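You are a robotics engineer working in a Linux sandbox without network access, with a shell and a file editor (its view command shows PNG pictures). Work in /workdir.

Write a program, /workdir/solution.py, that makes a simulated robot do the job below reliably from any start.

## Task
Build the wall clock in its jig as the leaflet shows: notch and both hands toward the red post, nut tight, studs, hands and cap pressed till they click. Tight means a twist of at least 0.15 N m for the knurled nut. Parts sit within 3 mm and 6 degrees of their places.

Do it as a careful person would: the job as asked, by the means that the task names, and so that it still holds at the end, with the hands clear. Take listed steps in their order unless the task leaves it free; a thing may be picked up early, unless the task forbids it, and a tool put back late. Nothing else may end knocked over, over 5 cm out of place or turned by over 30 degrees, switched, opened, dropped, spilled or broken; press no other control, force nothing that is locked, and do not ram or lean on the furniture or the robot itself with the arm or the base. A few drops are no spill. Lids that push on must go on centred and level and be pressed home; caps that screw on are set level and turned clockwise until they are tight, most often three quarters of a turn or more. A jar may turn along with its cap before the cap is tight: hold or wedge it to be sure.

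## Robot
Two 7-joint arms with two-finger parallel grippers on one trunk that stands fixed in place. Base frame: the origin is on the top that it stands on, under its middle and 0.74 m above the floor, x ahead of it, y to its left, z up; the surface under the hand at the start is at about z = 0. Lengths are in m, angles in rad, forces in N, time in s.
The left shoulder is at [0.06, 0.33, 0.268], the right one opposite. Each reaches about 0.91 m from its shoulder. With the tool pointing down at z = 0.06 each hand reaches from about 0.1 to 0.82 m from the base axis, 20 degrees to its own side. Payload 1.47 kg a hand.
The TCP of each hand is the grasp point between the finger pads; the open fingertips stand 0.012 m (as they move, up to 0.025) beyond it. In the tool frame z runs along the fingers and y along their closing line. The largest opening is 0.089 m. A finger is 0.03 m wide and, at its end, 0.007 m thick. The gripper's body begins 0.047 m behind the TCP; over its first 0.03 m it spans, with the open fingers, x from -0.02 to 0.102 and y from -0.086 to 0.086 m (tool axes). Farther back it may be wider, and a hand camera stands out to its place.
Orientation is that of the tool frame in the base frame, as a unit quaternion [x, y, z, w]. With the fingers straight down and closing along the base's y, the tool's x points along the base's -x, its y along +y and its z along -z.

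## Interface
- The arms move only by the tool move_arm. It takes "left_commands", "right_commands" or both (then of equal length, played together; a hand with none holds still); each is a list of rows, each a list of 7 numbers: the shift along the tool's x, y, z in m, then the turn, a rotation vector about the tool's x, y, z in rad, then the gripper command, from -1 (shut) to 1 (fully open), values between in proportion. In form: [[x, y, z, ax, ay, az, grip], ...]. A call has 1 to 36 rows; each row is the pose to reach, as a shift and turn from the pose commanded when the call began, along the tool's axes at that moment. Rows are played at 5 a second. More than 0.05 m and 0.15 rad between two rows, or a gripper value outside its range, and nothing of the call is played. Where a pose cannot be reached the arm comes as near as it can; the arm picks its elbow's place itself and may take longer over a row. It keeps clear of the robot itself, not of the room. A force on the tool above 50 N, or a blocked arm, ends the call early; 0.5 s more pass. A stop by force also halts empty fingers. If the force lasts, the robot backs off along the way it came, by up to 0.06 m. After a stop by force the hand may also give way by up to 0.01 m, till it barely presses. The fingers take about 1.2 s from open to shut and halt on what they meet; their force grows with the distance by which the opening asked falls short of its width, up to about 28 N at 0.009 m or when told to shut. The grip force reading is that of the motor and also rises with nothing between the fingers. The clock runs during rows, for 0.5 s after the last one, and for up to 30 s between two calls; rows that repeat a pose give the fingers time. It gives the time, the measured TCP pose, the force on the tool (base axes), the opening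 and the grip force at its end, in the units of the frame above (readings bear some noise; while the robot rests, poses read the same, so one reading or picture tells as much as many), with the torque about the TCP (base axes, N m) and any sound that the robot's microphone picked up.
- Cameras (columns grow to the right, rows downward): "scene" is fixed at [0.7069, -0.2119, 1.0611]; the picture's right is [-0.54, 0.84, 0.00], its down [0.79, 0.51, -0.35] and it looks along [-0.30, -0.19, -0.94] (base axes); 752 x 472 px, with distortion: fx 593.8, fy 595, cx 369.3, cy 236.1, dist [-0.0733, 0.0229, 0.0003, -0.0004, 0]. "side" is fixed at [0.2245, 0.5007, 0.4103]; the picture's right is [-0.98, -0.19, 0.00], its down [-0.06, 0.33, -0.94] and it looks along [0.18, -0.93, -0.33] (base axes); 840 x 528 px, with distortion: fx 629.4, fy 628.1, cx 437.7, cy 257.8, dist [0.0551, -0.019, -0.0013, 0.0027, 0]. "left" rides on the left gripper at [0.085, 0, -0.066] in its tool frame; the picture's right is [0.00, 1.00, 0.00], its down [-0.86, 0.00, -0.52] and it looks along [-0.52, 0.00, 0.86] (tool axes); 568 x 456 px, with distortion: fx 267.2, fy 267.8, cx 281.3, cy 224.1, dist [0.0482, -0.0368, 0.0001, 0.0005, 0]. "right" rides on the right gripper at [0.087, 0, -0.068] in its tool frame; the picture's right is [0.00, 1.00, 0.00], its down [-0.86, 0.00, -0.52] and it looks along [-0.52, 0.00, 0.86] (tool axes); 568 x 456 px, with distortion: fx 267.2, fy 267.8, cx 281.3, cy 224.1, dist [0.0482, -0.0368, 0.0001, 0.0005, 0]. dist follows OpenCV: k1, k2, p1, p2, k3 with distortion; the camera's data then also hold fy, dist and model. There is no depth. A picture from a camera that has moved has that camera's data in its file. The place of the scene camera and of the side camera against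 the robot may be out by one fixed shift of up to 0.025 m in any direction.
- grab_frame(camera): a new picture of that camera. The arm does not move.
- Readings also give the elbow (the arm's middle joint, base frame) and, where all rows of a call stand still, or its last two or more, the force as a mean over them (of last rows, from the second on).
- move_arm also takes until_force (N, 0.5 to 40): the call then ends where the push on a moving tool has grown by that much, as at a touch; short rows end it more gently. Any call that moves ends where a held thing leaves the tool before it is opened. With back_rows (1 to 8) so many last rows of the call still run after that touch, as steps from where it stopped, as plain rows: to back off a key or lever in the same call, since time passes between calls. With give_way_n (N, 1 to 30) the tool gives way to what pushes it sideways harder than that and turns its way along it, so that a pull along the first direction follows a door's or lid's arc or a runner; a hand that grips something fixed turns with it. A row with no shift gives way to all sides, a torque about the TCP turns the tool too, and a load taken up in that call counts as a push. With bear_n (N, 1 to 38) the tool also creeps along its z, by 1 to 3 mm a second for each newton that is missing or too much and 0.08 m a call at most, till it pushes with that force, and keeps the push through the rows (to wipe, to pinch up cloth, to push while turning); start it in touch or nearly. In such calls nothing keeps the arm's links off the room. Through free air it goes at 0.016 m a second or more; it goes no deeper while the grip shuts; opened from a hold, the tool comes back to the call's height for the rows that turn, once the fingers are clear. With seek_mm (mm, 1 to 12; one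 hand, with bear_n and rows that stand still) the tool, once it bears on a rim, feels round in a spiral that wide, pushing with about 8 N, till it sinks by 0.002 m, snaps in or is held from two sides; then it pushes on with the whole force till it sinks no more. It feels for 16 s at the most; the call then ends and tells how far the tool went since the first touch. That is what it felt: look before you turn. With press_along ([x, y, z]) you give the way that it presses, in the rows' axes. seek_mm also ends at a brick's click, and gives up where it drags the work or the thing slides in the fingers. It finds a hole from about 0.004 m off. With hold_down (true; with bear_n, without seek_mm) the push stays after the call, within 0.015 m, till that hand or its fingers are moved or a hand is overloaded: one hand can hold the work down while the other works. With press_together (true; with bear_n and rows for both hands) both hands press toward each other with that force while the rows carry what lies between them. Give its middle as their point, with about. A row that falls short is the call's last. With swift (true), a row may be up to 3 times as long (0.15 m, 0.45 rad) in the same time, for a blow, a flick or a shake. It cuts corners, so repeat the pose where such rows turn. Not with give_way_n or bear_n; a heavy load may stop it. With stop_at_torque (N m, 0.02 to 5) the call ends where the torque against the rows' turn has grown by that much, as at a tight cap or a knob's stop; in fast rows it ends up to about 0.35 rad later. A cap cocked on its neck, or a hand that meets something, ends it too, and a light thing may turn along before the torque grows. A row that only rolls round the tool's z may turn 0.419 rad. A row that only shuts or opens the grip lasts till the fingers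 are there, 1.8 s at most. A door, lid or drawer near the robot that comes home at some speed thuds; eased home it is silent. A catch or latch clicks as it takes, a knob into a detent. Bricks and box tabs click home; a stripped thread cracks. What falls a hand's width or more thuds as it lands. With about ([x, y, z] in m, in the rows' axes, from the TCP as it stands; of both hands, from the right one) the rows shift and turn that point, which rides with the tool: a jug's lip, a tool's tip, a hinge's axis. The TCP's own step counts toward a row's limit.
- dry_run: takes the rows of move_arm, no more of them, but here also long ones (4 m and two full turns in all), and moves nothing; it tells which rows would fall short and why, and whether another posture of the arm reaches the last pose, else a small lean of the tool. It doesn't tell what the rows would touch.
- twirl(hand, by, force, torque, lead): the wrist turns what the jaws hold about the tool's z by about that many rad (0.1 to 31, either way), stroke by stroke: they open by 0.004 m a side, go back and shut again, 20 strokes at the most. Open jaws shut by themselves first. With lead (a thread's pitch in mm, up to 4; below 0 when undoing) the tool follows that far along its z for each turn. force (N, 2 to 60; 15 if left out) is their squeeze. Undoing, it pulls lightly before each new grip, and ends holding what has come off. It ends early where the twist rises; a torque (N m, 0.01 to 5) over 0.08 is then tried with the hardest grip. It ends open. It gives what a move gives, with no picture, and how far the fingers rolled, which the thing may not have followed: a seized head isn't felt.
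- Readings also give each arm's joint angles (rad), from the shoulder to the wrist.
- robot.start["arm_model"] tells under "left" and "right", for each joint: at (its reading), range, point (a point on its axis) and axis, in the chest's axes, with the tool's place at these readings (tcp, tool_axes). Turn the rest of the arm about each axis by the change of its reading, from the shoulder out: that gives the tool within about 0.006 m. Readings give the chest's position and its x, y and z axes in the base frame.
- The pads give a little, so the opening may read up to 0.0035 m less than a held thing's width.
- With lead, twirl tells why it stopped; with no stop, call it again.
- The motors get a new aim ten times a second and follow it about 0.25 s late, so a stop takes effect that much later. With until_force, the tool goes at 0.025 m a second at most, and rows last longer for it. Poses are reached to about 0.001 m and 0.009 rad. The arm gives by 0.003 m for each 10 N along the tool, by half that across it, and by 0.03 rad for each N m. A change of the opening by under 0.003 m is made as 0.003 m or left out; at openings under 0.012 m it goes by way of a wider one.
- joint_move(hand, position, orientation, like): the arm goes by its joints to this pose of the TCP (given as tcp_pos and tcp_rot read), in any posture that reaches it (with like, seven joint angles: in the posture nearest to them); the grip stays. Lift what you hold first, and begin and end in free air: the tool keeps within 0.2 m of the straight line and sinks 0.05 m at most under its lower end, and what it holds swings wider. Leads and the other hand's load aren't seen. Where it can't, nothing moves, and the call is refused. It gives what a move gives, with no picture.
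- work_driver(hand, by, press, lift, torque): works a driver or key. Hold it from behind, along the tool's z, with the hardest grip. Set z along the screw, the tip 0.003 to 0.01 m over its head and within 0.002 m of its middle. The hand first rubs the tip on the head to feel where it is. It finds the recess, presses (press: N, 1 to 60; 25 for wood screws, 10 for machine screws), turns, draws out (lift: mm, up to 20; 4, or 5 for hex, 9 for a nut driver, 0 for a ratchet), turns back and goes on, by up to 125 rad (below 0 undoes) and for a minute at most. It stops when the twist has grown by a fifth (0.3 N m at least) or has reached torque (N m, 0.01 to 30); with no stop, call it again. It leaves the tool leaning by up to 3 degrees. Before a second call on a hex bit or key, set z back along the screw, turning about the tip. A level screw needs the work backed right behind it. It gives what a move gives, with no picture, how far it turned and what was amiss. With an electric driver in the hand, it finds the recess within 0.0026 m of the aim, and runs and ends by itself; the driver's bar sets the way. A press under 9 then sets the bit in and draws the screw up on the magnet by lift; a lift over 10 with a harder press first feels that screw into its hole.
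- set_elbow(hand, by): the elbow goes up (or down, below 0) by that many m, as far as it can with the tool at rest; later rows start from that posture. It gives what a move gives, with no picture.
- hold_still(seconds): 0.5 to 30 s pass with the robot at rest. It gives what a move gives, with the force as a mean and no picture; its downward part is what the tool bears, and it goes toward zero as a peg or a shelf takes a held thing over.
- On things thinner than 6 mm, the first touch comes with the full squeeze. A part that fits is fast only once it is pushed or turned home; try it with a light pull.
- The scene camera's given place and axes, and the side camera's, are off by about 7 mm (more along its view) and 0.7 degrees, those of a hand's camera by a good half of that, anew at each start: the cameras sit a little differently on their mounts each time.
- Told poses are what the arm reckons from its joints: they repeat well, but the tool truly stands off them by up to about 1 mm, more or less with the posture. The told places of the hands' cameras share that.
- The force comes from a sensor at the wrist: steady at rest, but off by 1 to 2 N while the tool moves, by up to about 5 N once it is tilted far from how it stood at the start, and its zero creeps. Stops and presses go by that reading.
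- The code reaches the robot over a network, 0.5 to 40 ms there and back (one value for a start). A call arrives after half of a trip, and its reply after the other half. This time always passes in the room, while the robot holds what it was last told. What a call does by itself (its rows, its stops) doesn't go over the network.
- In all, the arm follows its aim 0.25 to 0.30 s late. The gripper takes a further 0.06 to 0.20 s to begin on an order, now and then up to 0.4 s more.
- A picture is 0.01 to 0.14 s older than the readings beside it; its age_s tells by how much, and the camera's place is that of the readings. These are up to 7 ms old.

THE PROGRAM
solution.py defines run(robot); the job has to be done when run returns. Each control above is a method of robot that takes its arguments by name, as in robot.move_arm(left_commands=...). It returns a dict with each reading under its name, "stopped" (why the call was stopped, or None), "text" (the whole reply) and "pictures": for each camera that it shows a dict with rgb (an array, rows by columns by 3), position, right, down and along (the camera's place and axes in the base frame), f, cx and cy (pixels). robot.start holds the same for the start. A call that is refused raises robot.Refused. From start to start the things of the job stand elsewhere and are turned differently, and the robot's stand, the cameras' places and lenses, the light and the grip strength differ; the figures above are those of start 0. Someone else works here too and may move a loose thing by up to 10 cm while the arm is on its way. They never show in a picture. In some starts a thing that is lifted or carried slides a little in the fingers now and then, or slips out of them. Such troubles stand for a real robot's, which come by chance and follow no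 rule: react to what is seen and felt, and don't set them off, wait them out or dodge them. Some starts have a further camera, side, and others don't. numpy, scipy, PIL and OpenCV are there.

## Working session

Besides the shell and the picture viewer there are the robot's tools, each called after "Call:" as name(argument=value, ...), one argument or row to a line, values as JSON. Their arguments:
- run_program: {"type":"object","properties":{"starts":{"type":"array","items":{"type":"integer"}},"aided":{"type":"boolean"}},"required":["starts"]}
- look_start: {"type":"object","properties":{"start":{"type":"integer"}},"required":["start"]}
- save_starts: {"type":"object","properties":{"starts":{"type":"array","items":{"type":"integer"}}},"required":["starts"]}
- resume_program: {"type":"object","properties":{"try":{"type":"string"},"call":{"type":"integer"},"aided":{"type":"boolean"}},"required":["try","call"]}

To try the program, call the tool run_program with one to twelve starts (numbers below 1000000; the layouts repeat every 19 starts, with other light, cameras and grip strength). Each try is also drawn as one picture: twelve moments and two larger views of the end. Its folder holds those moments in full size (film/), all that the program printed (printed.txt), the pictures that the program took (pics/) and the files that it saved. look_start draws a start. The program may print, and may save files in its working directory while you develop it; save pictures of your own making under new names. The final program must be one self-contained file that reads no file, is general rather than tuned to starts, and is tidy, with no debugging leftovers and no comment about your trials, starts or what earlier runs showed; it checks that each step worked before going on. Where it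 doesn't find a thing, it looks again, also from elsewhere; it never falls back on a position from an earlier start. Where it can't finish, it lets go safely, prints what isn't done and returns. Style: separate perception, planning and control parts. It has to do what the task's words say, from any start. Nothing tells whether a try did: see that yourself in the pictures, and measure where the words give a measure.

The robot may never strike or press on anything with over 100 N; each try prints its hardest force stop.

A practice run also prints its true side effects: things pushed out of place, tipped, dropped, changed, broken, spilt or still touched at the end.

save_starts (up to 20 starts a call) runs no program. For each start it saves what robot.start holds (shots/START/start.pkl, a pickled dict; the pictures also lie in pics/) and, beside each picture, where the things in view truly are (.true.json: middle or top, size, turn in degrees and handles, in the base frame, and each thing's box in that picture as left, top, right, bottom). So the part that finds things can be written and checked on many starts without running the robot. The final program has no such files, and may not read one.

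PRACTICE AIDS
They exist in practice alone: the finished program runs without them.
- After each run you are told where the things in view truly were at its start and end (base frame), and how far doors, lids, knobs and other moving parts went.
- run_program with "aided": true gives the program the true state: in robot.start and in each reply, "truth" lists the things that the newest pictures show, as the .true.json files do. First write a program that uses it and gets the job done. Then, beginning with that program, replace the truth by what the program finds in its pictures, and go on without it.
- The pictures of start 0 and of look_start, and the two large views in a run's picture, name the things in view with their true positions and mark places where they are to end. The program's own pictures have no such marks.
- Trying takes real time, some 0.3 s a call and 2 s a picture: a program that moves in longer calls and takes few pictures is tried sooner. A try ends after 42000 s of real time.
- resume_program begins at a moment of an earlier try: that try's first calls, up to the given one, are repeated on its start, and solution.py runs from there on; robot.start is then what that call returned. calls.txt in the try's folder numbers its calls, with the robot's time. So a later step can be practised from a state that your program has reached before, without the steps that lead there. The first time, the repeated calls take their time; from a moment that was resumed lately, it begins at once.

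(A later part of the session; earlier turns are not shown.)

```bash
cd /workdir; cat src/50_job.py
```

```text
# ======================================================================================================================
# The job
# ======================================================================================================================

def find_jig(arms, pictures):
    """A first guess at the jig's pose. Where it doesn't show, the hands go up, turn and look again."""
    for _ in range(5):
        found = []
        for camera, picture in pictures.items():
            view = View(picture, tool=arms[camera].pose if camera in arms else None)
            score, pose = search([view], JIG_MARKS, (-0.1, -0.85), (0.9, 0.85), np.arange(36) * np.pi / 18)[0]
            found.append((score + 0.2 * (camera in arms and score > 0.6), pose, view))
        score, pose, view = max(found, key=lambda result: result[0])
        log('jig', score, pose[:2, 3], np.degrees(yaw_of(pose)))  #DBG
        if score > 0.6:
            turns = np.radians(np.arange(-9, 10))
            return search([view], JIG_MARKS, (-0.02, -0.02), (0.02, 0.02), turns, pose, 0.002)[0][1]
        for arm in arms.values():
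            outward = np.sign(arm.kinematics.shoulder[1])
            arm.move(turned(shifted(arm.aim, 0.03 * Z), arm.aim[:3, 3], 0.6 * outward * Z), until_force=8)
            arm.wait()
        pictures = {camera: arms["left"].picture(camera) for camera in pictures}
    raise Trouble("the jig was not found")


def park(idle, working, bench):
    """Takes the idle arm out of the way and enters it on the bench's map."""
    shoulder = idle.kinematics.shoulder
    centres, radii = working.kinematics.balls(working.posture, gripper_balls(FULL_OPENING)[-12:])
    bench.other_arm = [Ball(centre, radius + 0.02) for centre, radius in zip(centres[0], radii)]
    bench.other_arm.append(Box.spanning(bench.jig, (0.41, -2, 0), (1, 2, 2)))  # the jig's turn is not yet well known
    poses = [hand_down(shoulder * (1, 1, 0) + 0.21 * heading(yaw) + 0.55 * Z, yaw + np.pi + turn)
             for yaw in np.radians(np.arange(-90, 91, 10)) for turn in (-0.8, 0.0, 0.8)]
    gaps = np.array([np.linalg.norm(pose[:3, 3] - place(bench.jig, (0, -0.25, 0.3))) for pose in poses])
    Rig(idle, bench).go([[pose] for pose in poses], 0.02, 3 * np.maximum(0.65 - gaps, 0))
    centres, radii = idle.kinematics.balls(idle.posture, np.array([(0, 0, z, 0.11) for z in (-0.05, -0.15, -0.25)]))
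    bench.other_arm = [Ball(*ball) for ball in zip(centres[0], radii)] + [Column(shoulder, 0.1, 0, 0.37)]
    working.reply = idle.reply


class Job:
    """The steps of the leaflet. Each raises Trouble if it has not worked, and may then be tried again."""

    HOVER = SHAFT_TIP + 0.022  # height of a part's underside while it is lined up with the shaft
    TIGHT = 0.22  # N m
    ATTEMPTS = 7

    def __init__(self, robot):
        self.robot = robot
        self.arm = self.bench = self.rig = self.scout = None
        self.due = None  # the part that is on its way to the shaft
        self.entry = None  # the hole into which the level hand has last set a stud
        self.faults = []

    def steps(self):
        return [("finding the jig and the parts", self.get_bearings),
                ("making room", self.make_room),
                ("measuring the shaft", lambda: self.scout.sight_shaft(MOVEMENT_TOP + 0.003)),
                ("the hanger", lambda: self.mount_flat(HANGER)),
                ("the rubber washer", lambda: self.mount_flat(RUBBER)),
                ("the clock face", self.mount_face),
                ("the brass washer", lambda: self.mount_flat(BRASS)),
                ("putting the nut on", lambda: self.lay_on(NUT)),
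                ("tightening the nut", self.tighten_nut),
                *[(f"hour stud {number}", partial(self.mount_stud, number)) for number in range(1, 5)],
                ("the hour hand", lambda: self.mount_hand(HOUR)),
                ("the minute hand", lambda: self.mount_hand(MINUTE)),
                ("the cap", self.mount_cap)]

    # Preparing

    def get_bearings(self):
        """Finds the jig, picks the arm that works, calibrates its camera and finds the other things."""
        if self.arm is None:
            arms = {side: Arm(self.robot, side) for side in ("left", "right")}
            self.bench = bench = Bench(find_jig(arms, self.robot.start["pictures"]))
            self.arm, idle = sorted(arms.values(), key=lambda arm: np.linalg.norm(arm.kinematics.shoulder - bench.jig[:3, 3]))
            self.rig = Rig(self.arm, bench)
            self.scout = Scout(self.rig)
            _watch_over(self)  #DBG
            park(idle, self.arm, bench)
            self.arm.set_opening(0.03)
        self.scout.take_stock(self.scout.calibrate())

    def make_room(self):
        """Moves the loose parts away that the hand would run into, or that the mounted face would cover."""
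        bench = self.bench
        pinch = self.choose_pinch()
        passes = [(tool, Pinch.OPENING) for tool in pinch.chain(bench.face, bench.face_seat)]
        passes += [(grasp.tool, grasp.width + grasp.gap) for part, pose in bench.waiting.items()
                   for grasp in part_grasps(part, pose, bench.things(part))[:2]]
        bench.reserve(passes)
        tries = {}
        for _ in range(30):
            items = [item for item in bench.loose if bench.in_the_way(item) and tries.get(item, 0) < 6]
            if not items:
                return
            item = min(items, key=lambda item: tries.get(item, 0))
            tries[item] = tries.get(item, 0) + 1
            try:
                if self.still_there(item) and bench.in_the_way(item):
                    self.lay_aside(item)
            except Trouble:
                log('TROUBLE making room')  #DBG
                self.recover()

    def choose_pinch(self):
        """The best way to take the face to the jig. If there is none, the face is first turned on its stand."""
        rig, bench = self.rig, self.bench

        def rate(chains):
            return rig.rate(chains, 0.002, Pinch.OPENING, bench.room() + bench.things(bench.face) + bench.other_arm)[0]

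        pinches = [Pinch(angle, side) for angle in np.radians(np.arange(20, 341, 5)) for side in (1, -1)]
        reachable = np.isfinite(rate([pinch.ending(bench.face_seat) for pinch in pinches]))
        pinches = [pinches[index] for index in np.flatnonzero(reachable)]
        for _ in range(4):
            self.scout.measure_face()
            chains = [pinch.chain(bench.face, bench.face_seat) for pinch in pinches]
            costs = rate(chains)
            if np.isfinite(costs).any():
                costs += [2.0 * bench.crowding(chain, Pinch.OPENING) for chain in chains]
                log('pinch', np.degrees(pinches[np.argmin(costs)].angle), pinches[np.argmin(costs)].side, np.sort(costs)[:5])  #DBG
                return pinches[np.argmin(costs)]
            turns = np.radians([20, -20, 30, -30, 40, -40, 55, -55, 75, -75, 110, -110, 150, -150])
            counts = np.array([np.isfinite(rate([pinch.chain(bench.face @ flat_pose(0, 0, turn), bench.face_seat)
                                                 for pinch in pinches])).sum() for turn in turns])
            log('turn', counts)  #DBG
            if not counts.any():
                break
            self.turn_face([np.clip(turns[index], -1, 1) for index in np.argsort(np.abs(turns) - counts) if counts[index]])
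        raise Trouble("the arm cannot take the face by its rim")

    def turn_face(self, angles):
        """Turns the face on its stand, with a finger in its notch, by one of these angles, earlier ones first."""
        arm, face = self.arm, self.bench.face
        arm.set_opening(0.05)
        ways = list(itertools.product(angles, (1, -1), (0, np.pi), (0.0, 0.3, -0.3)))
        chains = [[notch_hook(face, share * angle, height, *way) for share, height in ((0, 0.02), (0.5, 0.007), (1, 0.007))]
                  for angle, *way in ways]
        bias = np.array([0.3 * angles.index(angle) + 8 * abs(lean) for angle, _, _, lean in ways])
        angle, *way = ways[self.rig.reach(chains, "the notch of the face", margin=0.002, bias=bias)]
        arm.move(notch_hook(face, 0, 0.004, *way), until_force=5)
        if arm.move(notch_hook(face, 0, -0.007, *way), stride=0.002, until_force=3):
            arm.play([notch_hook(face, share * angle, -0.007, *way) for share in np.linspace(0, 1, 18)[1:]])
        arm.shift(0.035 * Z)

    # Loose parts

    def still_there(self, item):
        """Measures a loose part; if it has gone, finds it again and tells that it had."""
        if self.scout.confirm(item):
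            return True
        self.scout.look_for(item.body, item.centre)
        return False

    def take_item(self, item, grasps, margin, bias=0.0):
        """Takes a loose part in the best of the grasps and tells whether the arm could reach any."""
        rig, bench = self.rig, self.bench
        approached = rig.approach(grasps, item, margin, bias)
        if approached is None:
            return False
        index, views = approached
        pose, mismatch = relocate_item(views, item, rig.screens() + bench.neighbours(item)) or (item.pose, 0.0)
        log('relocate', mm((pose - item.pose)[:3, 3]), np.degrees(turn_of(pose @ inverse(item.pose))), mismatch)  #DBG
        _tell(rig, item.body, pose)  #DBG
        if mismatch > 1.5 * MISMATCH_LIMIT:
            raise Trouble(f"the {item.body.name} has moved")
        try:
            rig.take(grasps[index].following(item.pose, pose), item.body, pose)
        finally:
            if rig.has_taken:
                bench.loose.remove(item)
        return True

    def lay_aside(self, item):
        """Puts a loose part down at an open spot, in the way in which it has to be taken to be mounted."""
        bench = self.bench
        solids = bench.obstacles(item) + self.arm.planner.no_hand_zone
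        grasps = [grasp for gap in (0.008, 0.004, 0.002) for grasp in shifting_grasps(item, bench.level_under(item), gap, solids)]
        if not self.take_item(item, grasps, 0.0, 0.6 * righting_costs(grasps, item.body, item.pose)):
            raise Trouble(f"the fingers cannot get at a {item.body.name}")
        self.put_away()

    def put_away(self):
        """Sets what the hand holds down at an open spot, turned toward the way in which it can be mounted."""
        rig, bench, thing, held = self.rig, self.bench, self.rig.load.thing, self.rig.load.held
        rig.rise(0.06)
        spots = bench.free_spots(rig.load_pose[:3, 3], self.arm.kinematics.shoulder)[:40:4]
        ways = setting_down(thing, held)
        options = [(flat_pose(*spot[:2], yaw) @ tool, rank + 0.1 * order) for order, spot in enumerate(spots) for yaw in ALL_ROUND[::2]
                   for rank, (_, tool) in enumerate(ways)]
        tools, bias = map(np.array, zip(*options))
        if isinstance(thing, Body):
            later = rig.rate([regrasp(thing, tool @ held).chain() for tool in tools], 0.0, thing.width + 0.011)[0]
            bench.loose.append(Item(thing, rig.set_down(tools, bias=np.minimum(later, 12) + bias)))
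        else:
            pose = rig.set_down(tools, bias=bias)
            rig.rise(0.06)
            self.scout.look_for(thing, pose[:3, 3])

    def fetch(self, body):
        """Gets a loose part into the hand, in a grasp in which it can be mounted."""
        bench = self.bench
        for _ in range(5):
            if not any(item.body is body for item in bench.loose):
                self.scout.look_for(body)
            item = max((item for item in bench.loose if item.body is body), key=bench.readiness)
            item.attempts += 1
            if not self.still_there(item):
                continue
            if self.take_item(item, mounting_grasps(item, bench.level_under(item)), 0.002):
                self.rig.rise(0.06)
                return
            self.lay_aside(item)
        raise Trouble(f"no {body.name} could be taken")

    # Parts that go on the shaft

    def take_part(self, part):
        """Gets a flat part into the hand, and tells whether it can be mounted in that grasp."""
        rig, bench = self.rig, self.bench
        if part not in bench.waiting:
            self.scout.look_for(part)
        guess = bench.waiting[part]
        astray = bool(np.abs(guess - bench.board @ flat_pose(*part.slot, RIDGE_TOP))[:3, 3].max() > 0.003)
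        grasps = part_grasps(part, guess, bench.obstacles(part), astray)
        later = np.array([min(rig.rate(self.shaft_chains(part, inverse(grasp.tool) @ guess)[::3], 0.0, grasp.width)[0]) for grasp in grasps])
        costs = np.minimum(later, 20 + righting_costs(grasps, part, guess) if astray else np.inf)
        approached = rig.approach(grasps, part, -0.001, costs)
        if approached is None:
            if astray:
                del bench.waiting[part]
            raise Trouble(f"the arm found no way to the {part.name}")
        index, views = approached
        spreads = (0.003, 0.003, 0.001, 1e-6, 1e-6, 0.04 if part.blade else 1e-6)
        pose, support = fit_outline(views, part_outline(part, guess[2, 2] < 0), guess, (), spreads, 7)
        log('part', part.name, mm(place(inverse(guess), pose[:3, 3])), np.degrees(yaw_of(inverse(guess) @ pose)), support, 'lean', np.degrees(np.arccos(-grasps[index].tool[2, 2])), 'cost', grasps[index].cost, later[index])  #DBG
        _tell(rig, part, pose)  #DBG
        if support < (0.4 if astray else 0.5):
            rig.rise(guess[2, 3] + 0.08)
            self.scout.track(part)
            raise Trouble(f"the {part.name} has moved")
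        if bench.dial is None:
            self.scout.align_scene_camera()
        try:
            rig.take(grasps[index].following(guess, pose), part, pose, squeeze=0.0185 if part is RUBBER else 0.0)
        finally:
            if rig.has_taken:
                del bench.waiting[part]
        rig.rise(max(0.07, guess[2, 3] + 0.045))
        return np.isfinite(later[index])

    def shaft_chains(self, part, held):
        """The ways for the tool to bring a part, held like this, down over the shaft."""
        return [[self.bench.shaft @ flat_pose(0, 0, turn, z) @ inverse(held) for z in (self.HOVER, SHAFT_TIP + 0.008)]
                for turn in ([0.0] if part.blade else ALL_ROUND)]

    def thread(self, part):
        """Lowers the part in the hand over the shaft, and gives the wrist's reading from before it touched."""
        rig, bench = self.rig, self.bench
        turn = ALL_ROUND[rig.reach(self.shaft_chains(part, rig.load.held), "the shaft", margin=0.002)]
        rig.check_load(look=part is RUBBER)
        if part in (HOUR, MINUTE):
            self.scout.sight_held_hand()
        search = HoleSearch(shaft_barriers(part.hole, part.seat), (0.0005, 0.0005, 0.0), 0.0012 if part is CAP else 0.0025)
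        self.arm.wait(0.5)
        unloaded = self.arm.wrench
        rig.insert(bench.shaft @ flat_pose(0, 0, turn, part.seat), search, SHAFT_TIP + 0.003, doubt=0.0013 * (part is not HANGER))
        return unloaded
< truncated lines 273-352 >
... def turn_on_shaft(self, part, error):
        """Takes hold of a part that lies askew on its seat, and turns it straight."""
        rig, arm, seat = self.rig, self.arm, self.bench.seat(part)
        hub = make_pose((part.grips[0], 0, max(part.tips, 0.0) + 0.002))
        ways = [[seat @ flat_pose(0, 0, turn) @ hub @ fingers_at(np.zeros(3), yaw) for turn in (error, 0.0)] for yaw in (0, np.pi)]
        arm.set_opening(2 * part.radius + 0.008)
        askew, straight = ways[rig.reach([[shifted(way[0], 0.05 * Z)] for way in ways], f"the {part.name}")]
        arm.settle(shifted(askew, 0.025 * Z), 0.005 * Z, 0.0004)
        arm.touch(-0.025 * Z, stride=0.002)
        arm.set_opening(0)
        arm.move(shifted(straight, (arm.aim - askew)[2, 3] * Z), swing=0.05, about=place(inverse(askew), seat[:3, 3]), stop_at_torque=0.15)
        arm.set_opening(2 * part.radius + 0.006)

    def mount_face(self):
        self.due = FACE
        if self.bench.dial is None:
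            self.lay_face()
        self.check_face()

    def lay_face(self):
        """Takes the face off its stand by the rim and lowers it over the shaft and the red post."""
        rig, arm, bench = self.rig, self.arm, self.bench
        pinch = self.choose_pinch()
        self.scout.align_scene_camera()
        face, seat = bench.face, bench.face_seat
        arm.set_opening(Pinch.OPENING)
        chain = pinch.chain(face, seat)
        rig.reach([chain], "the rim of the face", margin=0.002, solids=bench.obstacles(face))
        arm.move(pinch.scoop(face, 0), stride=0.003, until_force=4)
        if np.linalg.norm((arm.pose - pinch.scoop(face, 0))[:3, 3]) > 0.005:
            arm.move(chain[0])
            raise Trouble("the fingers ran into the rim of the face")
        arm.play([pinch.scoop(face, share) for share in np.linspace(0, 1, 13)[1:]])
        arm.set_opening(0)
        arm.wait(0.5)
        if not 0.002 < arm.opening < 0.008:
            arm.set_opening(Pinch.OPENING)
            arm.play([pinch.scoop(face, share) for share in np.linspace(1, 0, 13)[1:]])
            arm.move(chain[0])
            raise Trouble("the fingers missed the rim of the face")
        arm.lost_load = False
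        rig.load = Load(FACE, inverse(pinch.tool(np.eye(4))) @ make_pose(-FACE_THICKNESS * Z), arm.opening, arm.pose)
        arm.move(chain[3], stride=0.012, swing=0.04)
        rig.check_load()
        arm.move(chain[5], stride=0.02, swing=0.06, about=rig.load.held[:3, 3])
        rig.check_load()
        self.scout.sight_held_face()
        post = (RED_POST_TOP + 0.001, RED_POST[0], NOTCH_HALF_WIDTH - RED_POST_RADIUS)
        barriers = shaft_barriers(FACE.hole, FACE.seat) + [post]
        rig.insert(seat, HoleSearch(barriers, (0.0008, 0.0008, 0.007), 0.0115), SHAFT_TIP + 0.004, force=1.5, tries=16)
        rig.release()
        arm.move(arm.aim @ make_pose(-0.026 * Z), stride=0.005)
        arm.shift(0.07 * Z)
        bench.seat_face()

    def check_face(self):
        bench = self.bench
        dial, support = self.scout.measure_dial(self.rig.look_twice(bench.jig[:3, 3] + 0.11 * Z, 0.18, (1.3, 1.1)))
        _tell(self.rig, 'face', dial)  #DBG
        error = inverse(shifted(bench.face_seat, FACE_THICKNESS * Z)) @ dial
        if support < 0.5 or np.linalg.norm(error[:3, 3]) > 0.0035 or np.linalg.norm(turn_of(error)) > 0.05:
            raise Trouble("the face does not lie on its seat")
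        bench.dial = flat_pose(*dial[:2, 3], yaw_of(dial), bench.dial[2, 3])

    def straddle_nut(self):
        """Brings the open fingers round the nut, just above the face; twirling lets the hand drift."""
        arm, point = self.arm, self.bench.shaft[:3, 3] + (self.bench.dial[2, 3] + 0.003) * Z
        if arm.opening < NUT_BODY.width + 0.008:
            arm.set_opening(NUT_BODY.width + 0.012)
        tool = fingers_at(point, yaw_of(arm.pose))
        if np.linalg.norm((arm.pose - tool)[:3, 3]) > 0.01:
            tools = [fingers_at(point, yaw) for yaw in ALL_ROUND]
            chains = [[shifted(tool, 0.04 * Z), shifted(tool, 0.002 * Z)] for tool in tools]
            tool = tools[self.rig.reach(chains, "the nut", margin=0.001)]
        arm.move(tool, until_force=5)

    def tighten_nut(self):
        """Runs the nut down until the twist rises, and tries it once more with the wrist."""
        arm = self.arm
        self.lay_on(NUT)
        for _ in range(12):
            self.straddle_nut()
            arm.call("twirl", None, hand=arm.side, by=9, torque=self.TIGHT)
            if arm.reply["stopped"] and "twist" in arm.reply["stopped"]:
                arm.set_opening(0)
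                arm.wait(0.5)
                gripped = abs(arm.opening - NUT_BODY.width) < 0.004
                before = arm.pose  #DBG
                twist = arm.line(arm.aim @ make_pose(turn=0.25 * Z), swing=0.015)
                stopped = arm.play(twist, stop_at_torque=0.19)["stopped"]
                log('nut check', gripped, stopped, np.degrees(turn_of(inverse(before) @ arm.pose)), arm.reading('wrist_torque'))  #DBG
                arm.set_opening(NUT_BODY.width + 0.01)
                if gripped and stopped:
                    self.check_on_shaft(NUT)
                    self.check_face()
                    return
        self.check_on_shaft(NUT)
        raise Trouble("the nut did not get tight")

    def mount_hand(self, part):
        """A hand is pressed home while the fingers keep it straight; if it slides in them, it is pressed from above."""
        self.lay_on(part)
        if not self.has_clicked:
            self.straighten(part, np.radians(1.5))
            self.press_on_shaft(part, 0.008)
        if abs(self.check_on_shaft(part)) > SKEW_LIMIT:
            self.faults.append(f"the {part.name} does not point to the red post")

    def mount_cap(self):
        self.lay_on(CAP)
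        self.press_on_shaft(CAP, 0.0)
        self.check_on_shaft(CAP)

    def press_on_shaft(self, part, opening):
        self.rig.rise(SHAFT_TIP + 0.015)
        top = self.bench.shaft[:3, 3] + (part.seat + part.height + 0.001) * Z
        tools = [hand_down(top + fingertip(opening) * Z, yaw) for yaw in yaw_of(self.arm.aim) + ALL_ROUND]
        if not self.click(f"the {part.name}", tools, opening, top):
            self.write_off(part)

    @property
    def has_clicked(self):
        """Whether a click has been heard since the latest part was taken."""
        return self.arm.snaps > self.rig.snaps_at_take

    def click(self, name, tools, opening, point, share=0.0):
        """Presses a part until it clicks, unless it has clicked on its way in. Tells whether the fingers met it."""
        for more in (1.0, 1.2, 1.35):
            if not self.has_clicked and not self.rig.press_home(tools, opening, point, more * share):
                return False
        if not self.has_clicked:
            self.faults.append(f"{name} did not click")
            log('UNCLICKED', name)  #DBG
        return True

    # Studs. They lie on their sides, so a level hand sets them in; it reaches only some holes, and a hand
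    # from above takes them on from there.

    def mount_stud(self, count):
        """Gets the studs in the face up to this count."""
        bench = self.bench
        if len(bench.studs) < count:
            self.enter_stud()
        else:
            self.check_stud()
        if bench.studs[-1] == self.entry and count < 4:
            self.move_stud()
        self.press_stud(bench.studs[-1])
        self.rig.view(); _tell(self.rig, STUD_BODY, bench.hole(bench.studs[-1]))  #DBG

    def enter_stud(self):
        """Sets a loose stud into the open hole that a level hand reaches best."""
        rig, bench = self.rig, self.bench
        self.fetch(STUD_BODY)
        held = rig.load.held
        rig.load.held = held @ flat_pose(0, 0, np.pi * (held[2, 0] > 0))
        rig.view(); _tell(rig, STUD_BODY, rig.load_pose)  #DBG
        ways = list(itertools.product(bench.open_holes, np.radians(np.arange(-60, 61, 12))))
        chains = [[bench.hole(*way) @ make_pose((back, 0, height)) @ inverse(rig.load.held)
                   for back, height in ((0.03, 0.022), (0, 0.02), (0, 0.004))] for way in ways]
        self.entry, turn = ways[rig.reach(chains, "a hole for a stud", margin=0.001, solids=bench.obstacles(spare=0.025))]
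        dial, support = self.scout.measure_dial([rig.view()])
        _tell(rig, STUD_BODY, rig.load_pose)  #DBG
        shift = place(dial, STUD_HOLES[self.entry]) - bench.hole(self.entry)[:3, 3] if support > 0.5 else np.zeros(3)
        self.arm.move(shifted(bench.hole(self.entry, turn), 0.017 * Z) @ inverse(rig.load.held))
        self.set_stud(self.entry, shifted(bench.hole(self.entry, turn), shift), 0.0006)

    def press_stud(self, index):
        """The studs lie beyond the posts that bear the face, so one finger holds it down while the other presses."""
        height, span = STUD_BODY.height + 0.0008, FULL_OPENING + FINGER_THICKNESS
        top = self.bench.hole(index) @ make_pose(height * Z)
        chords = [top @ flat_pose(0, 0, skew) @ make_pose(turn=-height / span * Y) for skew in (-0.44, 0.44)]
        tools = [chord @ hand_down((-FULL_OPENING / 2 - 0.001, 0, fingertip(FULL_OPENING)), side * np.pi / 2)
                 for chord in chords for side in (1, -1)]
        if not self.click(f"the stud at {3 * (4 - index)} o'clock", tools, FULL_OPENING, top[:3, 3], 0.52):
            raise Trouble("the fingers did not meet the stud")

    def set_stud(self, index, seat, spread):
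        search = HoleSearch([(seat[2, 3] + STUD_PIN, 0.0, 0.0008)], (spread, spread, 0.0))
        self.rig.insert(seat, search, seat[2, 3] + STUD_PIN + 0.003, doubt=STUD_PIN)
        self.rig.release()
        self.bench.studs.append(index)
        self.arm.shift(0.03 * Z)
        self.check_stud()

    def check_stud(self):
        """Makes sure by sight that the latest stud stands in its hole; if not, it has to be searched for."""
        bench = self.bench
        if not self.scout.sees_stud(bench.studs[-1]):
            self.rig.dropped = STUD_BODY, bench.hole(bench.studs.pop())[:3, 3]
            raise Trouble("a stud did not stay in its hole")

    def move_stud(self):
        """Takes the latest stud from above out of its hole and sets it into another."""
        rig, arm, bench = self.rig, self.arm, self.bench
        source, target = bench.studs[-1], bench.open_holes[0]
        pose, way = shifted(bench.hole(source), 0.001 * Z), (bench.hole(target) - bench.hole(source))[:3, 3]
        grasps = [Grasp(fingers_at(pose[:3, 3] + 0.002 * Z, yaw), STUD_BODY.width, 0.012, spare=None) for yaw in ALL_ROUND + yaw_of(pose)]
        arm.set_opening(grasps[0].width + grasps[0].gap)
        chains = [[grasp.back(0.04), shifted(grasp.back(0.045), way), shifted(grasp.back(0.001), way)] for grasp in grasps]
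        grasp = grasps[rig.reach(chains, "a stud in the face", margin=0.001)]
        rig.view(); _tell(rig, STUD_BODY, pose)  #DBG
        try:
            rig.take(grasp, STUD_BODY, pose)
        finally:
            if rig.has_taken:
                bench.studs.pop()
        rig.rise(SHAFT_TIP + 0.016)
        arm.shift(way)
        rig.check_load()
        self.set_stud(target, shifted(pose, way - 0.001 * Z), 0.0004)

    # The whole

    def retrieve(self, thing, point):
        """Finds what has been lost at a point; a part that was lost over the shaft may have fallen into place."""
        bench, part = self.bench, self.due
        if thing is BODIES.get(part, part) and np.linalg.norm((point - bench.shaft[:3, 3])[:2]) < 0.015:
            if part is FACE:
                bench.seat_face()
                return
            error, support = self.scout.measure_seated(part)
            if support > 0.55 and np.linalg.norm(error[:2, 3]) < 0.006 and error[2, 3] > -0.0012:
                bench.stack.append(part)
                return
        if isinstance(thing, Body):
            self.scout.missing.append(thing)
        if thing is not FACE:
            self.scout.look_for(thing, point)

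    def empty_hand(self):
        """Sets down what the hand holds: a flat part goes back to where it lay if it can, the rest to an open spot."""
        rig = self.rig
        for attempt in range(4):
            rig.rise(SHAFT_TIP + 0.025)
            if rig.load is None:
                return
            thing = rig.load.thing
            with suppress(Trouble):
                if thing is FACE:
                    rig.set_down([rig.load.origin])
                elif isinstance(thing, Body) or attempt > 0:
                    self.put_away()
                else:
                    self.bench.waiting[thing] = rig.set_down([rig.load.origin])
        if rig.load is not None:
            raise Trouble(f"the {rig.load.thing.name} could not be set down")

    def recover(self):
        """After a step has failed: puts down what the hand holds, lifts it clear and finds what has been dropped."""
        rig = self.rig
        self.empty_hand()
        if rig.dropped is not None:
            (thing, point), rig.dropped = rig.dropped, None
            log('DROPPED', thing.name, 'at', mm(place(inverse(self.bench.jig), point)))  #DBG
            self.arm.wait(2); self.arm.set_opening(0.03); rig.look_twice(point * (1, 1, 0) + 0.04 * Z, 0.24, (1.35, 1.1)); _tell(rig, thing, make_pose(point))  #DBG
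            self.retrieve(thing, point)

    def stand_clear(self):
        """Leaves the hand empty and well above the clock."""
        with suppress(Trouble, self.robot.Refused):
            self.empty_hand()
        if self.rig.load is not None:
            self.rig.let_go()
        self.rig.rise(0.2)

    def persist(self, step):
        """Tries a step until it works. If it never does, tells what went wrong last."""
        reason = None
        for _ in range(self.ATTEMPTS):
            try:
                if reason is not None and self.rig is not None:
                    self.recover()
                step()
                return None
            except Exception as trouble:  # whatever went wrong, the hand has to let go safely
                log('TROUBLE', trouble, '' if isinstance(trouble, Trouble) else traceback.format_exc())  #DBG
                if _LOG.get('strict'): raise  #DBG
                reason = str(trouble)
        return reason

    def build(self):
        """Does the steps in turn, and tells what is not done."""
        steps = self.steps()
        for number, (name, step) in enumerate(steps):
            if not _LOG.get('from', 0) <= number <= _LOG.get('to', 99): continue  #DBG
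            _save(self, number, name)  #DBG
            reason = self.persist(step)
            if reason is not None:
                self.faults += [f"{name}: {reason}"] + [later for later, _ in steps[number + 1:]]
                break
        if self.rig is not None:
            self.stand_clear()
        return self.faults


def run(robot):
    for shortfall in Job(robot).build():
        print("Not done:", shortfall)
```

```bash
cd /workdir && ls runs/056_start245 | head -40; grep -n "STEP" runs/056_start245/log.txt
```

```text
0006_calibrate.pkl
0009_calibrate.pkl
0012_calibrate.pkl
0015_calibrate.pkl
0018_calibrate.pkl
0023_survey.pkl
0028_survey.pkl
0032_survey.pkl
0036_survey.pkl
0042_survey.pkl
0047_survey.pkl
0051_survey.pkl
0055_survey.pkl
0059_measure_face.pkl
0062_measure_face.pkl
0065_confirm.pkl
0069_confirm.pkl
0074_approach.pkl
0077_approach.pkl
0096_confirm.pkl
0099_confirm.pkl
0104_approach.pkl
0107_approach.pkl
0123_sight_shaft.pkl
0126_sight_shaft.pkl
0132_approach.pkl
0135_approach.pkl
0136_scene.pkl
0155_recover.pkl
0158_recover.pkl
0161_sight_shaft.pkl
0164_sight_shaft.pkl
0167_sight_shaft.pkl
0170_sight_shaft.pkl
0175_push.pkl
0179_sight_shaft.pkl
0182_sight_shaft.pkl
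0193_sight_shaft.pkl
0196_sight_shaft.pkl
0201_approach.pkl
1:[0 0 0] STEP 0 finding the jig and the parts
65:[55 78 188] STEP 1 making room
129:[120 198 298] STEP 2 measuring the shaft
135:[126 204 304] STEP 3 the hanger
210:[196 293 375] STEP 4 the rubber washer
246:[230 333 417] STEP 5 the clock face
278:[262 384 455] STEP 6 the brass washer
314:[294 428 515] STEP 7 putting the nut on
381:[357 520 586] STEP 8 tightening the nut
409:[384 715 852] STEP 9 hour stud 1
502:[467 835 1065] STEP 10 hour stud 2
597:[550 952 1303] STEP 11 hour stud 3
693:[637 1072 1523] STEP 12 hour stud 4
804:[733 1212 1779] STEP 13 the hour hand
870:[785 1280 1882] STEP 14 the minute hand
921:[828 1335 1949] STEP 15 the cap
```

```bash
cd /workdir && sed -n 272,353p src/50_job.py
```

```text
        return unloaded

    def aim_hand(self):
        """Turns the held clock hand about the shaft until it is seen to point straight; tells whether it does."""
        rig, arm = self.rig, self.arm
        for _ in range(3):
            if not self.scout.sight_held_hand():
                return False
            skew = yaw_of(inverse(self.bench.shaft) @ rig.load_pose)
            if abs(skew) < np.radians(1.5):
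                return True
            arm.move(turned(arm.aim, rig.load_pose[:3, 3], -skew * Z), swing=0.04, rest=1)
        return False

    def lay_on(self, part):
        """Brings a part onto the shaft, unless it is there already."""
        self.due = part
        if part not in self.bench.stack:
            if part in BODIES:
                self.fetch(BODIES[part])
            elif not self.take_part(part):
                self.put_away()
                raise Trouble(f"the {part.name} had to be turned first")
            unloaded = self.thread(part)
            if part in (HOUR, MINUTE) and not self.has_clicked and self.aim_hand():
                self.arm.press(unloaded, 0.0035)
            self.rig.release(0.012 if part is NUT else 0.006)
            self.bench.stack.append(part)

    def check_on_shaft(self, part):
        """Makes sure by sight that a part lies on its seat, and tells by how much it is turned there."""
        for _ in range(3):
            self.rig.rise(SHAFT_TIP + 0.015)
            error, support = self.scout.measure_seated(part)
            if support < 0.3 or np.linalg.norm(error[:2, 3]) > 0.006:
                if self.has_clicked:
                    return 0.0
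                self.write_off(part)
            if place(error, -0.02 * X)[2] < 0.006 or part not in (HANGER, RUBBER, BRASS):
                return yaw_of(error) + 0.4 * error[2, 1]  # the hanger's edge rides up on the rib to which it is turned
            self.push_down(part, yaw_of(error))
        raise Trouble(f"the {part.name} is stuck on the thread")

    def push_down(self, part, turn):
        """Pushes a part that hangs cocked on the thread down to its seat, with a finger on either side of the shaft."""
        arm, seat = self.arm, self.bench.seat(part)
        top = seat[:3, 3] + (part.height + 0.003) * Z
        tools = [fingers_at(top, yaw_of(seat) + turn + yaw) for yaw in (0, np.pi)]
        arm.set_opening(0.012)
        tool = tools[self.rig.reach([[shifted(tool, 0.055 * Z)] for tool in tools], f"the {part.name}")]
        arm.settle(shifted(tool, 0.043 * Z), 0.005 * Z, 0.0004)
        for force in (4, 7, 10):
            arm.touch((tool - arm.aim)[2, 3] * Z, force, 0.0015)
            log('push', force, mm((arm.pose - tool)[:3, 3]))  #DBG
            if 'peek' in _LOG: _LOG['peek']('push')  #DBG
            if arm.pose[2, 3] < tool[2, 3] + 0.004:
                return
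        arm.seek()
        log('push seek', mm((arm.pose - tool)[:3, 3]))  #DBG

    def write_off(self, part):
        """A part that is not on the shaft after all has to be searched for."""
        self.bench.stack.remove(part)
        self.rig.dropped = BODIES.get(part, part), self.bench.shaft[:3, 3]
        raise Trouble(f"the {part.name} does not lie on its seat")

    def mount_flat(self, part):
        self.lay_on(part)
        if abs(self.straighten(part, np.radians(2.5))) > SKEW_LIMIT:
            raise Trouble(f"the {part.name} does not point to the red post")

    def straighten(self, part, wanted):
        """Turns a part that lies loose on the shaft toward the red post, and tells by how much it is still off."""
        for _ in range(3):
            error = self.check_on_shaft(part)
            if abs(error) < wanted:
                return error
            self.turn_on_shaft(part, error)
        return self.check_on_shaft(part)

    def turn_on_shaft(self, part, error):
        """Takes hold of a part that lies askew on its seat, and turns it straight."""
```

```bash
cd /workdir && sed -n 804,870p runs/056_start245/log.txt | cut -c1-230
```

```text
[733 1212 1779] STEP 13 the hour hand
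[734 1214 1781]     move_arm  p [ 440.7 -351.1  119.7]  F [ 0.7  0.3 -0.4] w 26.5 
[734 1214 1781] sighting ways 6
[735 1217 1783]     joint_move  p [ 521.4 -363.7  186.4]  F [ 0.8  0.8 -0.4] w 26.0 
[736 1219 1784]     joint_move  p [ 308.3 -346.9  115.4]  F [0.5 0.3 0.1] w 26.0 
[738 1220 1785]     hold_still {'seconds': 0.5} p [ 308.6 -347.1  115.6]  F [0.7 0.2 0.2] w 26.0 
[740 1223 1788]     move_arm {'until_force': 6} p [ 273.9 -312.5   75.5]  F [0.7 0.4 0. ] w 26.0 
[741 1224 1788]     hold_still {'seconds': 0.5} p [ 274.1 -312.5   75.7]  F [0.6 0.4 0. ] w 26.0 
[742 1224 1789] part hour hand [0.03 0.15 1.26] 0.03377657337846574 0.9537037037037037 lean 11.459155902616466 cost 0.9838699334762887 0.043905315427524225
[743 1225 1790]     move_arm  p [ 274.  -312.6   65.9]  F [0.6 0.5 0.3] w 26.0 
[744 1226 1790]     move_arm  p [ 274.2 -312.3   65.5]  F [ 0.6  0.2 -0.1] w 26.0 
[745 1229 1792]     move_arm {'until_force': 4} p [ 273.7 -312.2   50.6]  F [0.8 0.3 0. ] w 26.0 
[745 1229 1792]   take: touched False short 0.04
[746 1230 1793]     move_arm  p [ 273.7 -312.2   50.6]  F [1.  0.2 0.2] w 14.0 
[747 1231 1794]     hold_still {'seconds': 0.5} p [ 273.7 -312.2   50.6]  F [1.1 0.3 0.1] w 14.0 
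[747 1231 1794]   held [ 9.11  0.22 26.05] 14.0
[748 1232 1795]     move_arm  p [ 273.7 -312.3   85.4]  F [ 0.7  0.1 -0.3] w 14.0 
[749 1233 1796]     move_arm  p [ 273.7 -312.2   97.7]  F [ 0.7  0.5 -0.1] w 14.0 
[750 1234 1797]     joint_move  p [ 273.7 -312.   138.1]  F [ 1.1  0.4 -0.4] w 14.0 
[751 1234 1797] refused Refused: it found no way there; nothing moved
 [ 0.93  -0.37  -0.443  2.674  2.655 -0.81   1.635] [ 0.3718 -0.3301 -0.2393  2.6333  1.4421 -0.0377  1.8044]
[752 1236 1799]     joint_move  p [ 433.1 -352.3  177.9]  F [ 0.8  0.4 -0.3] w 14.0 
[753 1236 1799] refused Refused: it found no way there; nothing moved
 [ 0.661 -0.349 -0.351  2.651  2.053 -0.426  1.714] [ 0.3718 -0.3301 -0.2393  2.6333  1.4421 -0.0377  1.8044]
[754 1236 1800]     joint_move  p [ 486.  -353.9  206.9]  F [ 0.6  0.8 -0.8] w 14.0 
[755 1238 1801]     joint_move  p [ 516.4 -345.4  225.9]  F [ 0.5  0.7 -0.6] w 14.0 
[756 1238 1802] refused Refused: it found no way there; nothing moved
 [ 0.339 -0.33  -0.208  2.639  1.41  -0.03   1.843] [-0.2356 -0.2805  0.0013  2.5896  0.2524  0.7428  1.9458]
[757 1239 1804]     joint_move  p [ 511.6 -338.4  209. ]  F [ 0.5  0.7 -0.5] w 14.0 
[758 1241 1806]     joint_move  p [ 431.7 -390.3  154.5]  F [ 0.5  0.4 -0.1] w 14.0 
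[760 1242 1807]     hold_still {'seconds': 0.5} p [ 431.5 -390.2  154.3]  F [ 0.6  0.4 -0.3] w 14.0 
[761 1242 1807] in hand hour hand [-0.2932  1.0323 -6.1833] [0.55 0.49 0.53 0.44 0.53 0.47 0.46 0.89 0.95 0.96 0.44 0.48 0.53 0.53 0.47 0.51 0.52 0.58 0.52 0.52 0.6 ]
[762 1243 1808]     hold_still {'seconds': 0.5} p [ 431.6 -390.2  154.3]  F [ 0.5  0.2 -0.3] w 14.0 
[763 1244 1809]     move_arm  p [ 431.  -389.1  134.9]  F [ 0.6  0.5 -0.2] w 14.0 
[764 1245 1811]     move_arm  p [ 430.9 -389.6  135.1]  F [ 0.6  0.4 -0.1] w 14.0 
[765 1249 1815]     move_arm {'until_force': 2.5} p [ 430.8 -389.9  119.8] OFF [-1.49  0.02 -8.07] 0.003 F [ 0.6  0.4 -0.2] w 14.0 stopped in row 18 (right hand): the force on the tool changed by as much as was asked; the commande
[765 1249 1815]   insert hour hand offset [-0.05 -0.03] -0.09 stop 92.45 True
[766 1261 1844]     move_arm {'bear_n': 5, 'seek_mm': 3, 'press_along': [0.19812529900416084, -2.9323232004801747e-12, 0.980176701362826]} p [ 431. -390.  115.] OFF [ 1.04 -0.2   4.69] 0.012 F [1.1 0.9 0.4] w 14.0 the right tool w
[766 1261 1844]   seek [0.38 0.09] 87.68
[767 1262 1847]     hold_still {'seconds': 0.5} p [ 431.1 -390.   115. ]  F [0.7 1.2 0.2] w 14.0 
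[768 1262 1848] in hand hour hand [-0.1928 -1.2869  0.077 ] [0.41 0.46 0.36 0.45 0.38 0.3  0.33 0.38 0.46 0.86 0.86 0.86 0.23 0.32 0.39 0.4  0.41 0.4  0.4  0.41 0.43]
[769 1263 1851]     move_arm  p [ 430.9 -389.9  114.9] OFF [-1.02 -1.04 -2.21] 0.008 F [1.8 1.2 2.5] w 14.0 
[769 1263 1851]   press [ 1.3   1.    2.8  -0.02  0.02  0.01] [-0.1  0.1 -0.1] False at -4.75 turn [ 0.15 -0.05 -0.02]
[770 1264 1854]     move_arm  p [ 431.2 -389.9  114.8] OFF [-1.55 -2.28 -4.26] 0.007 F [0.3 0.4 8.2] w 14.0 
[770 1264 1854]   press [-0.2   0.2   8.5  -0.03  0.06  0.01] [ 0.2  0.1 -0.2] False at -2.34 turn [-0.05  0.1   0.01]
[771 1265 1856]     move_arm  p [ 431.2 -389.9  114.7] OFF [-2.54 -3.56 -6.57] 0.011 F [ 0.8  0.6 11.5] w 14.0 
[771 1265 1856]   press [ 0.3   0.4  11.8  -0.06  0.06  0.01] [ 0.2  0.1 -0.3] False at -0.6 turn [-0.05  0.36 -0.1 ]
[772 1267 1859]     move_arm  p [ 431.1 -389.9  114.7] OFF [-3.27 -4.62 -8.92] 0.015 F [ 1.5  0.8 14.7] w 14.0 
[772 1267 1859]   press [ 1.    0.6  15.   -0.03  0.03  0.02] [ 0.1  0.1 -0.3] False at -0.98 turn [-0.1   0.21  0.01]
[773 1268 1862]     move_arm  p [ 431.  -389.8  114.7] OFF [ -3.82  -5.43 -11.14] 0.020 F [ 0.8  0.1 18.2] w 14.0 
[773 1268 1862]   press [ 0.3  -0.1  18.5  -0.08  0.07  0.01] [ 0.   0.2 -0.3] False at -0.47 turn [0.01 0.26 0.  ]
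[774 1269 1865]     move_arm  p [ 431.1 -389.7  114.5] OFF [ -4.85  -6.41 -13.21] 0.020 F [ 0.6  0.5 23.1] w 14.0 
[774 1269 1865]   press [ 0.1   0.3  23.4  -0.09  0.06  0.  ] [ 0.1  0.3 -0.5] False at 0.78 turn [-0.14  0.56  0.02]
[775 1270 1868]     move_arm  p [ 431.1 -389.5  112.2] OFF [ -5.45  -7.48 -13.33] 0.022 F [ 3.6  0.4 22.4] w 13.6 
[775 1270 1868]   press [ 3.1   0.2  22.7  -0.13  0.04  0.03] [ 0.1  0.5 -2.8] False at -0.32 turn [-0.3   0.62 -0.07]
[776 1271 1871]     move_arm  p [ 431.3 -389.6  111. ] OFF [ -5.35  -7.85 -13.88] 0.026 F [ 3.2  0.4 23.7] w 13.6 heard: snap
[776 1271 1871]   press [ 2.7   0.2  24.   -0.18  0.    0.04] [ 0.3  0.4 -4. ] True at 2.51 turn [-0.1   0.72 -0.09]
[777 1273 1875]     move_arm  p [ 430.6 -389.9  113.2] OFF [0.52 0.36 1.73] 0.006 F [ 1.1  1.3 -3.2] w 13.6 
[778 1274 1877]     move_arm  p [ 431.1 -389.9  114.8] OFF [-0.61 -0.37 -1.51] 0.000 F [ 0.6  0.8 -0.4] w 19.6 
[779 1275 1877]     move_arm  p [ 430.8 -390.4  147.6]  F [ 0.5  0.7 -0.3] w 19.6 
[780 1276 1878]     joint_move  p [ 441.3 -369.4  177.1]  F [ 0.5  0.5 -0.3] w 19.6 
[781 1277 1879]     hold_still {'seconds': 0.5} p [ 441.5 -369.7  177. ]  F [ 0.8  0.5 -0.2] w 19.6 
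[783 1279 1880]     joint_move  p [ 415.9 -369.9  177. ]  F [ 0.6  0.4 -0.3] w 19.6 
[784 1280 1881]     hold_still {'seconds': 0.5} p [ 416.  -369.9  177. ]  F [ 0.5  0.7 -0.1] w 19.6 
[785 1280 1881] shaft [-0.44  0.47 -0.61] 0.7835820895522388 2
[785 1280 1882] seated hour hand [ 0.37 -0.02  0.82] [-0.      0.4137 -6.49  ] 0.8080808080808081
[785 1280 1882] STEP 14 the minute hand
```

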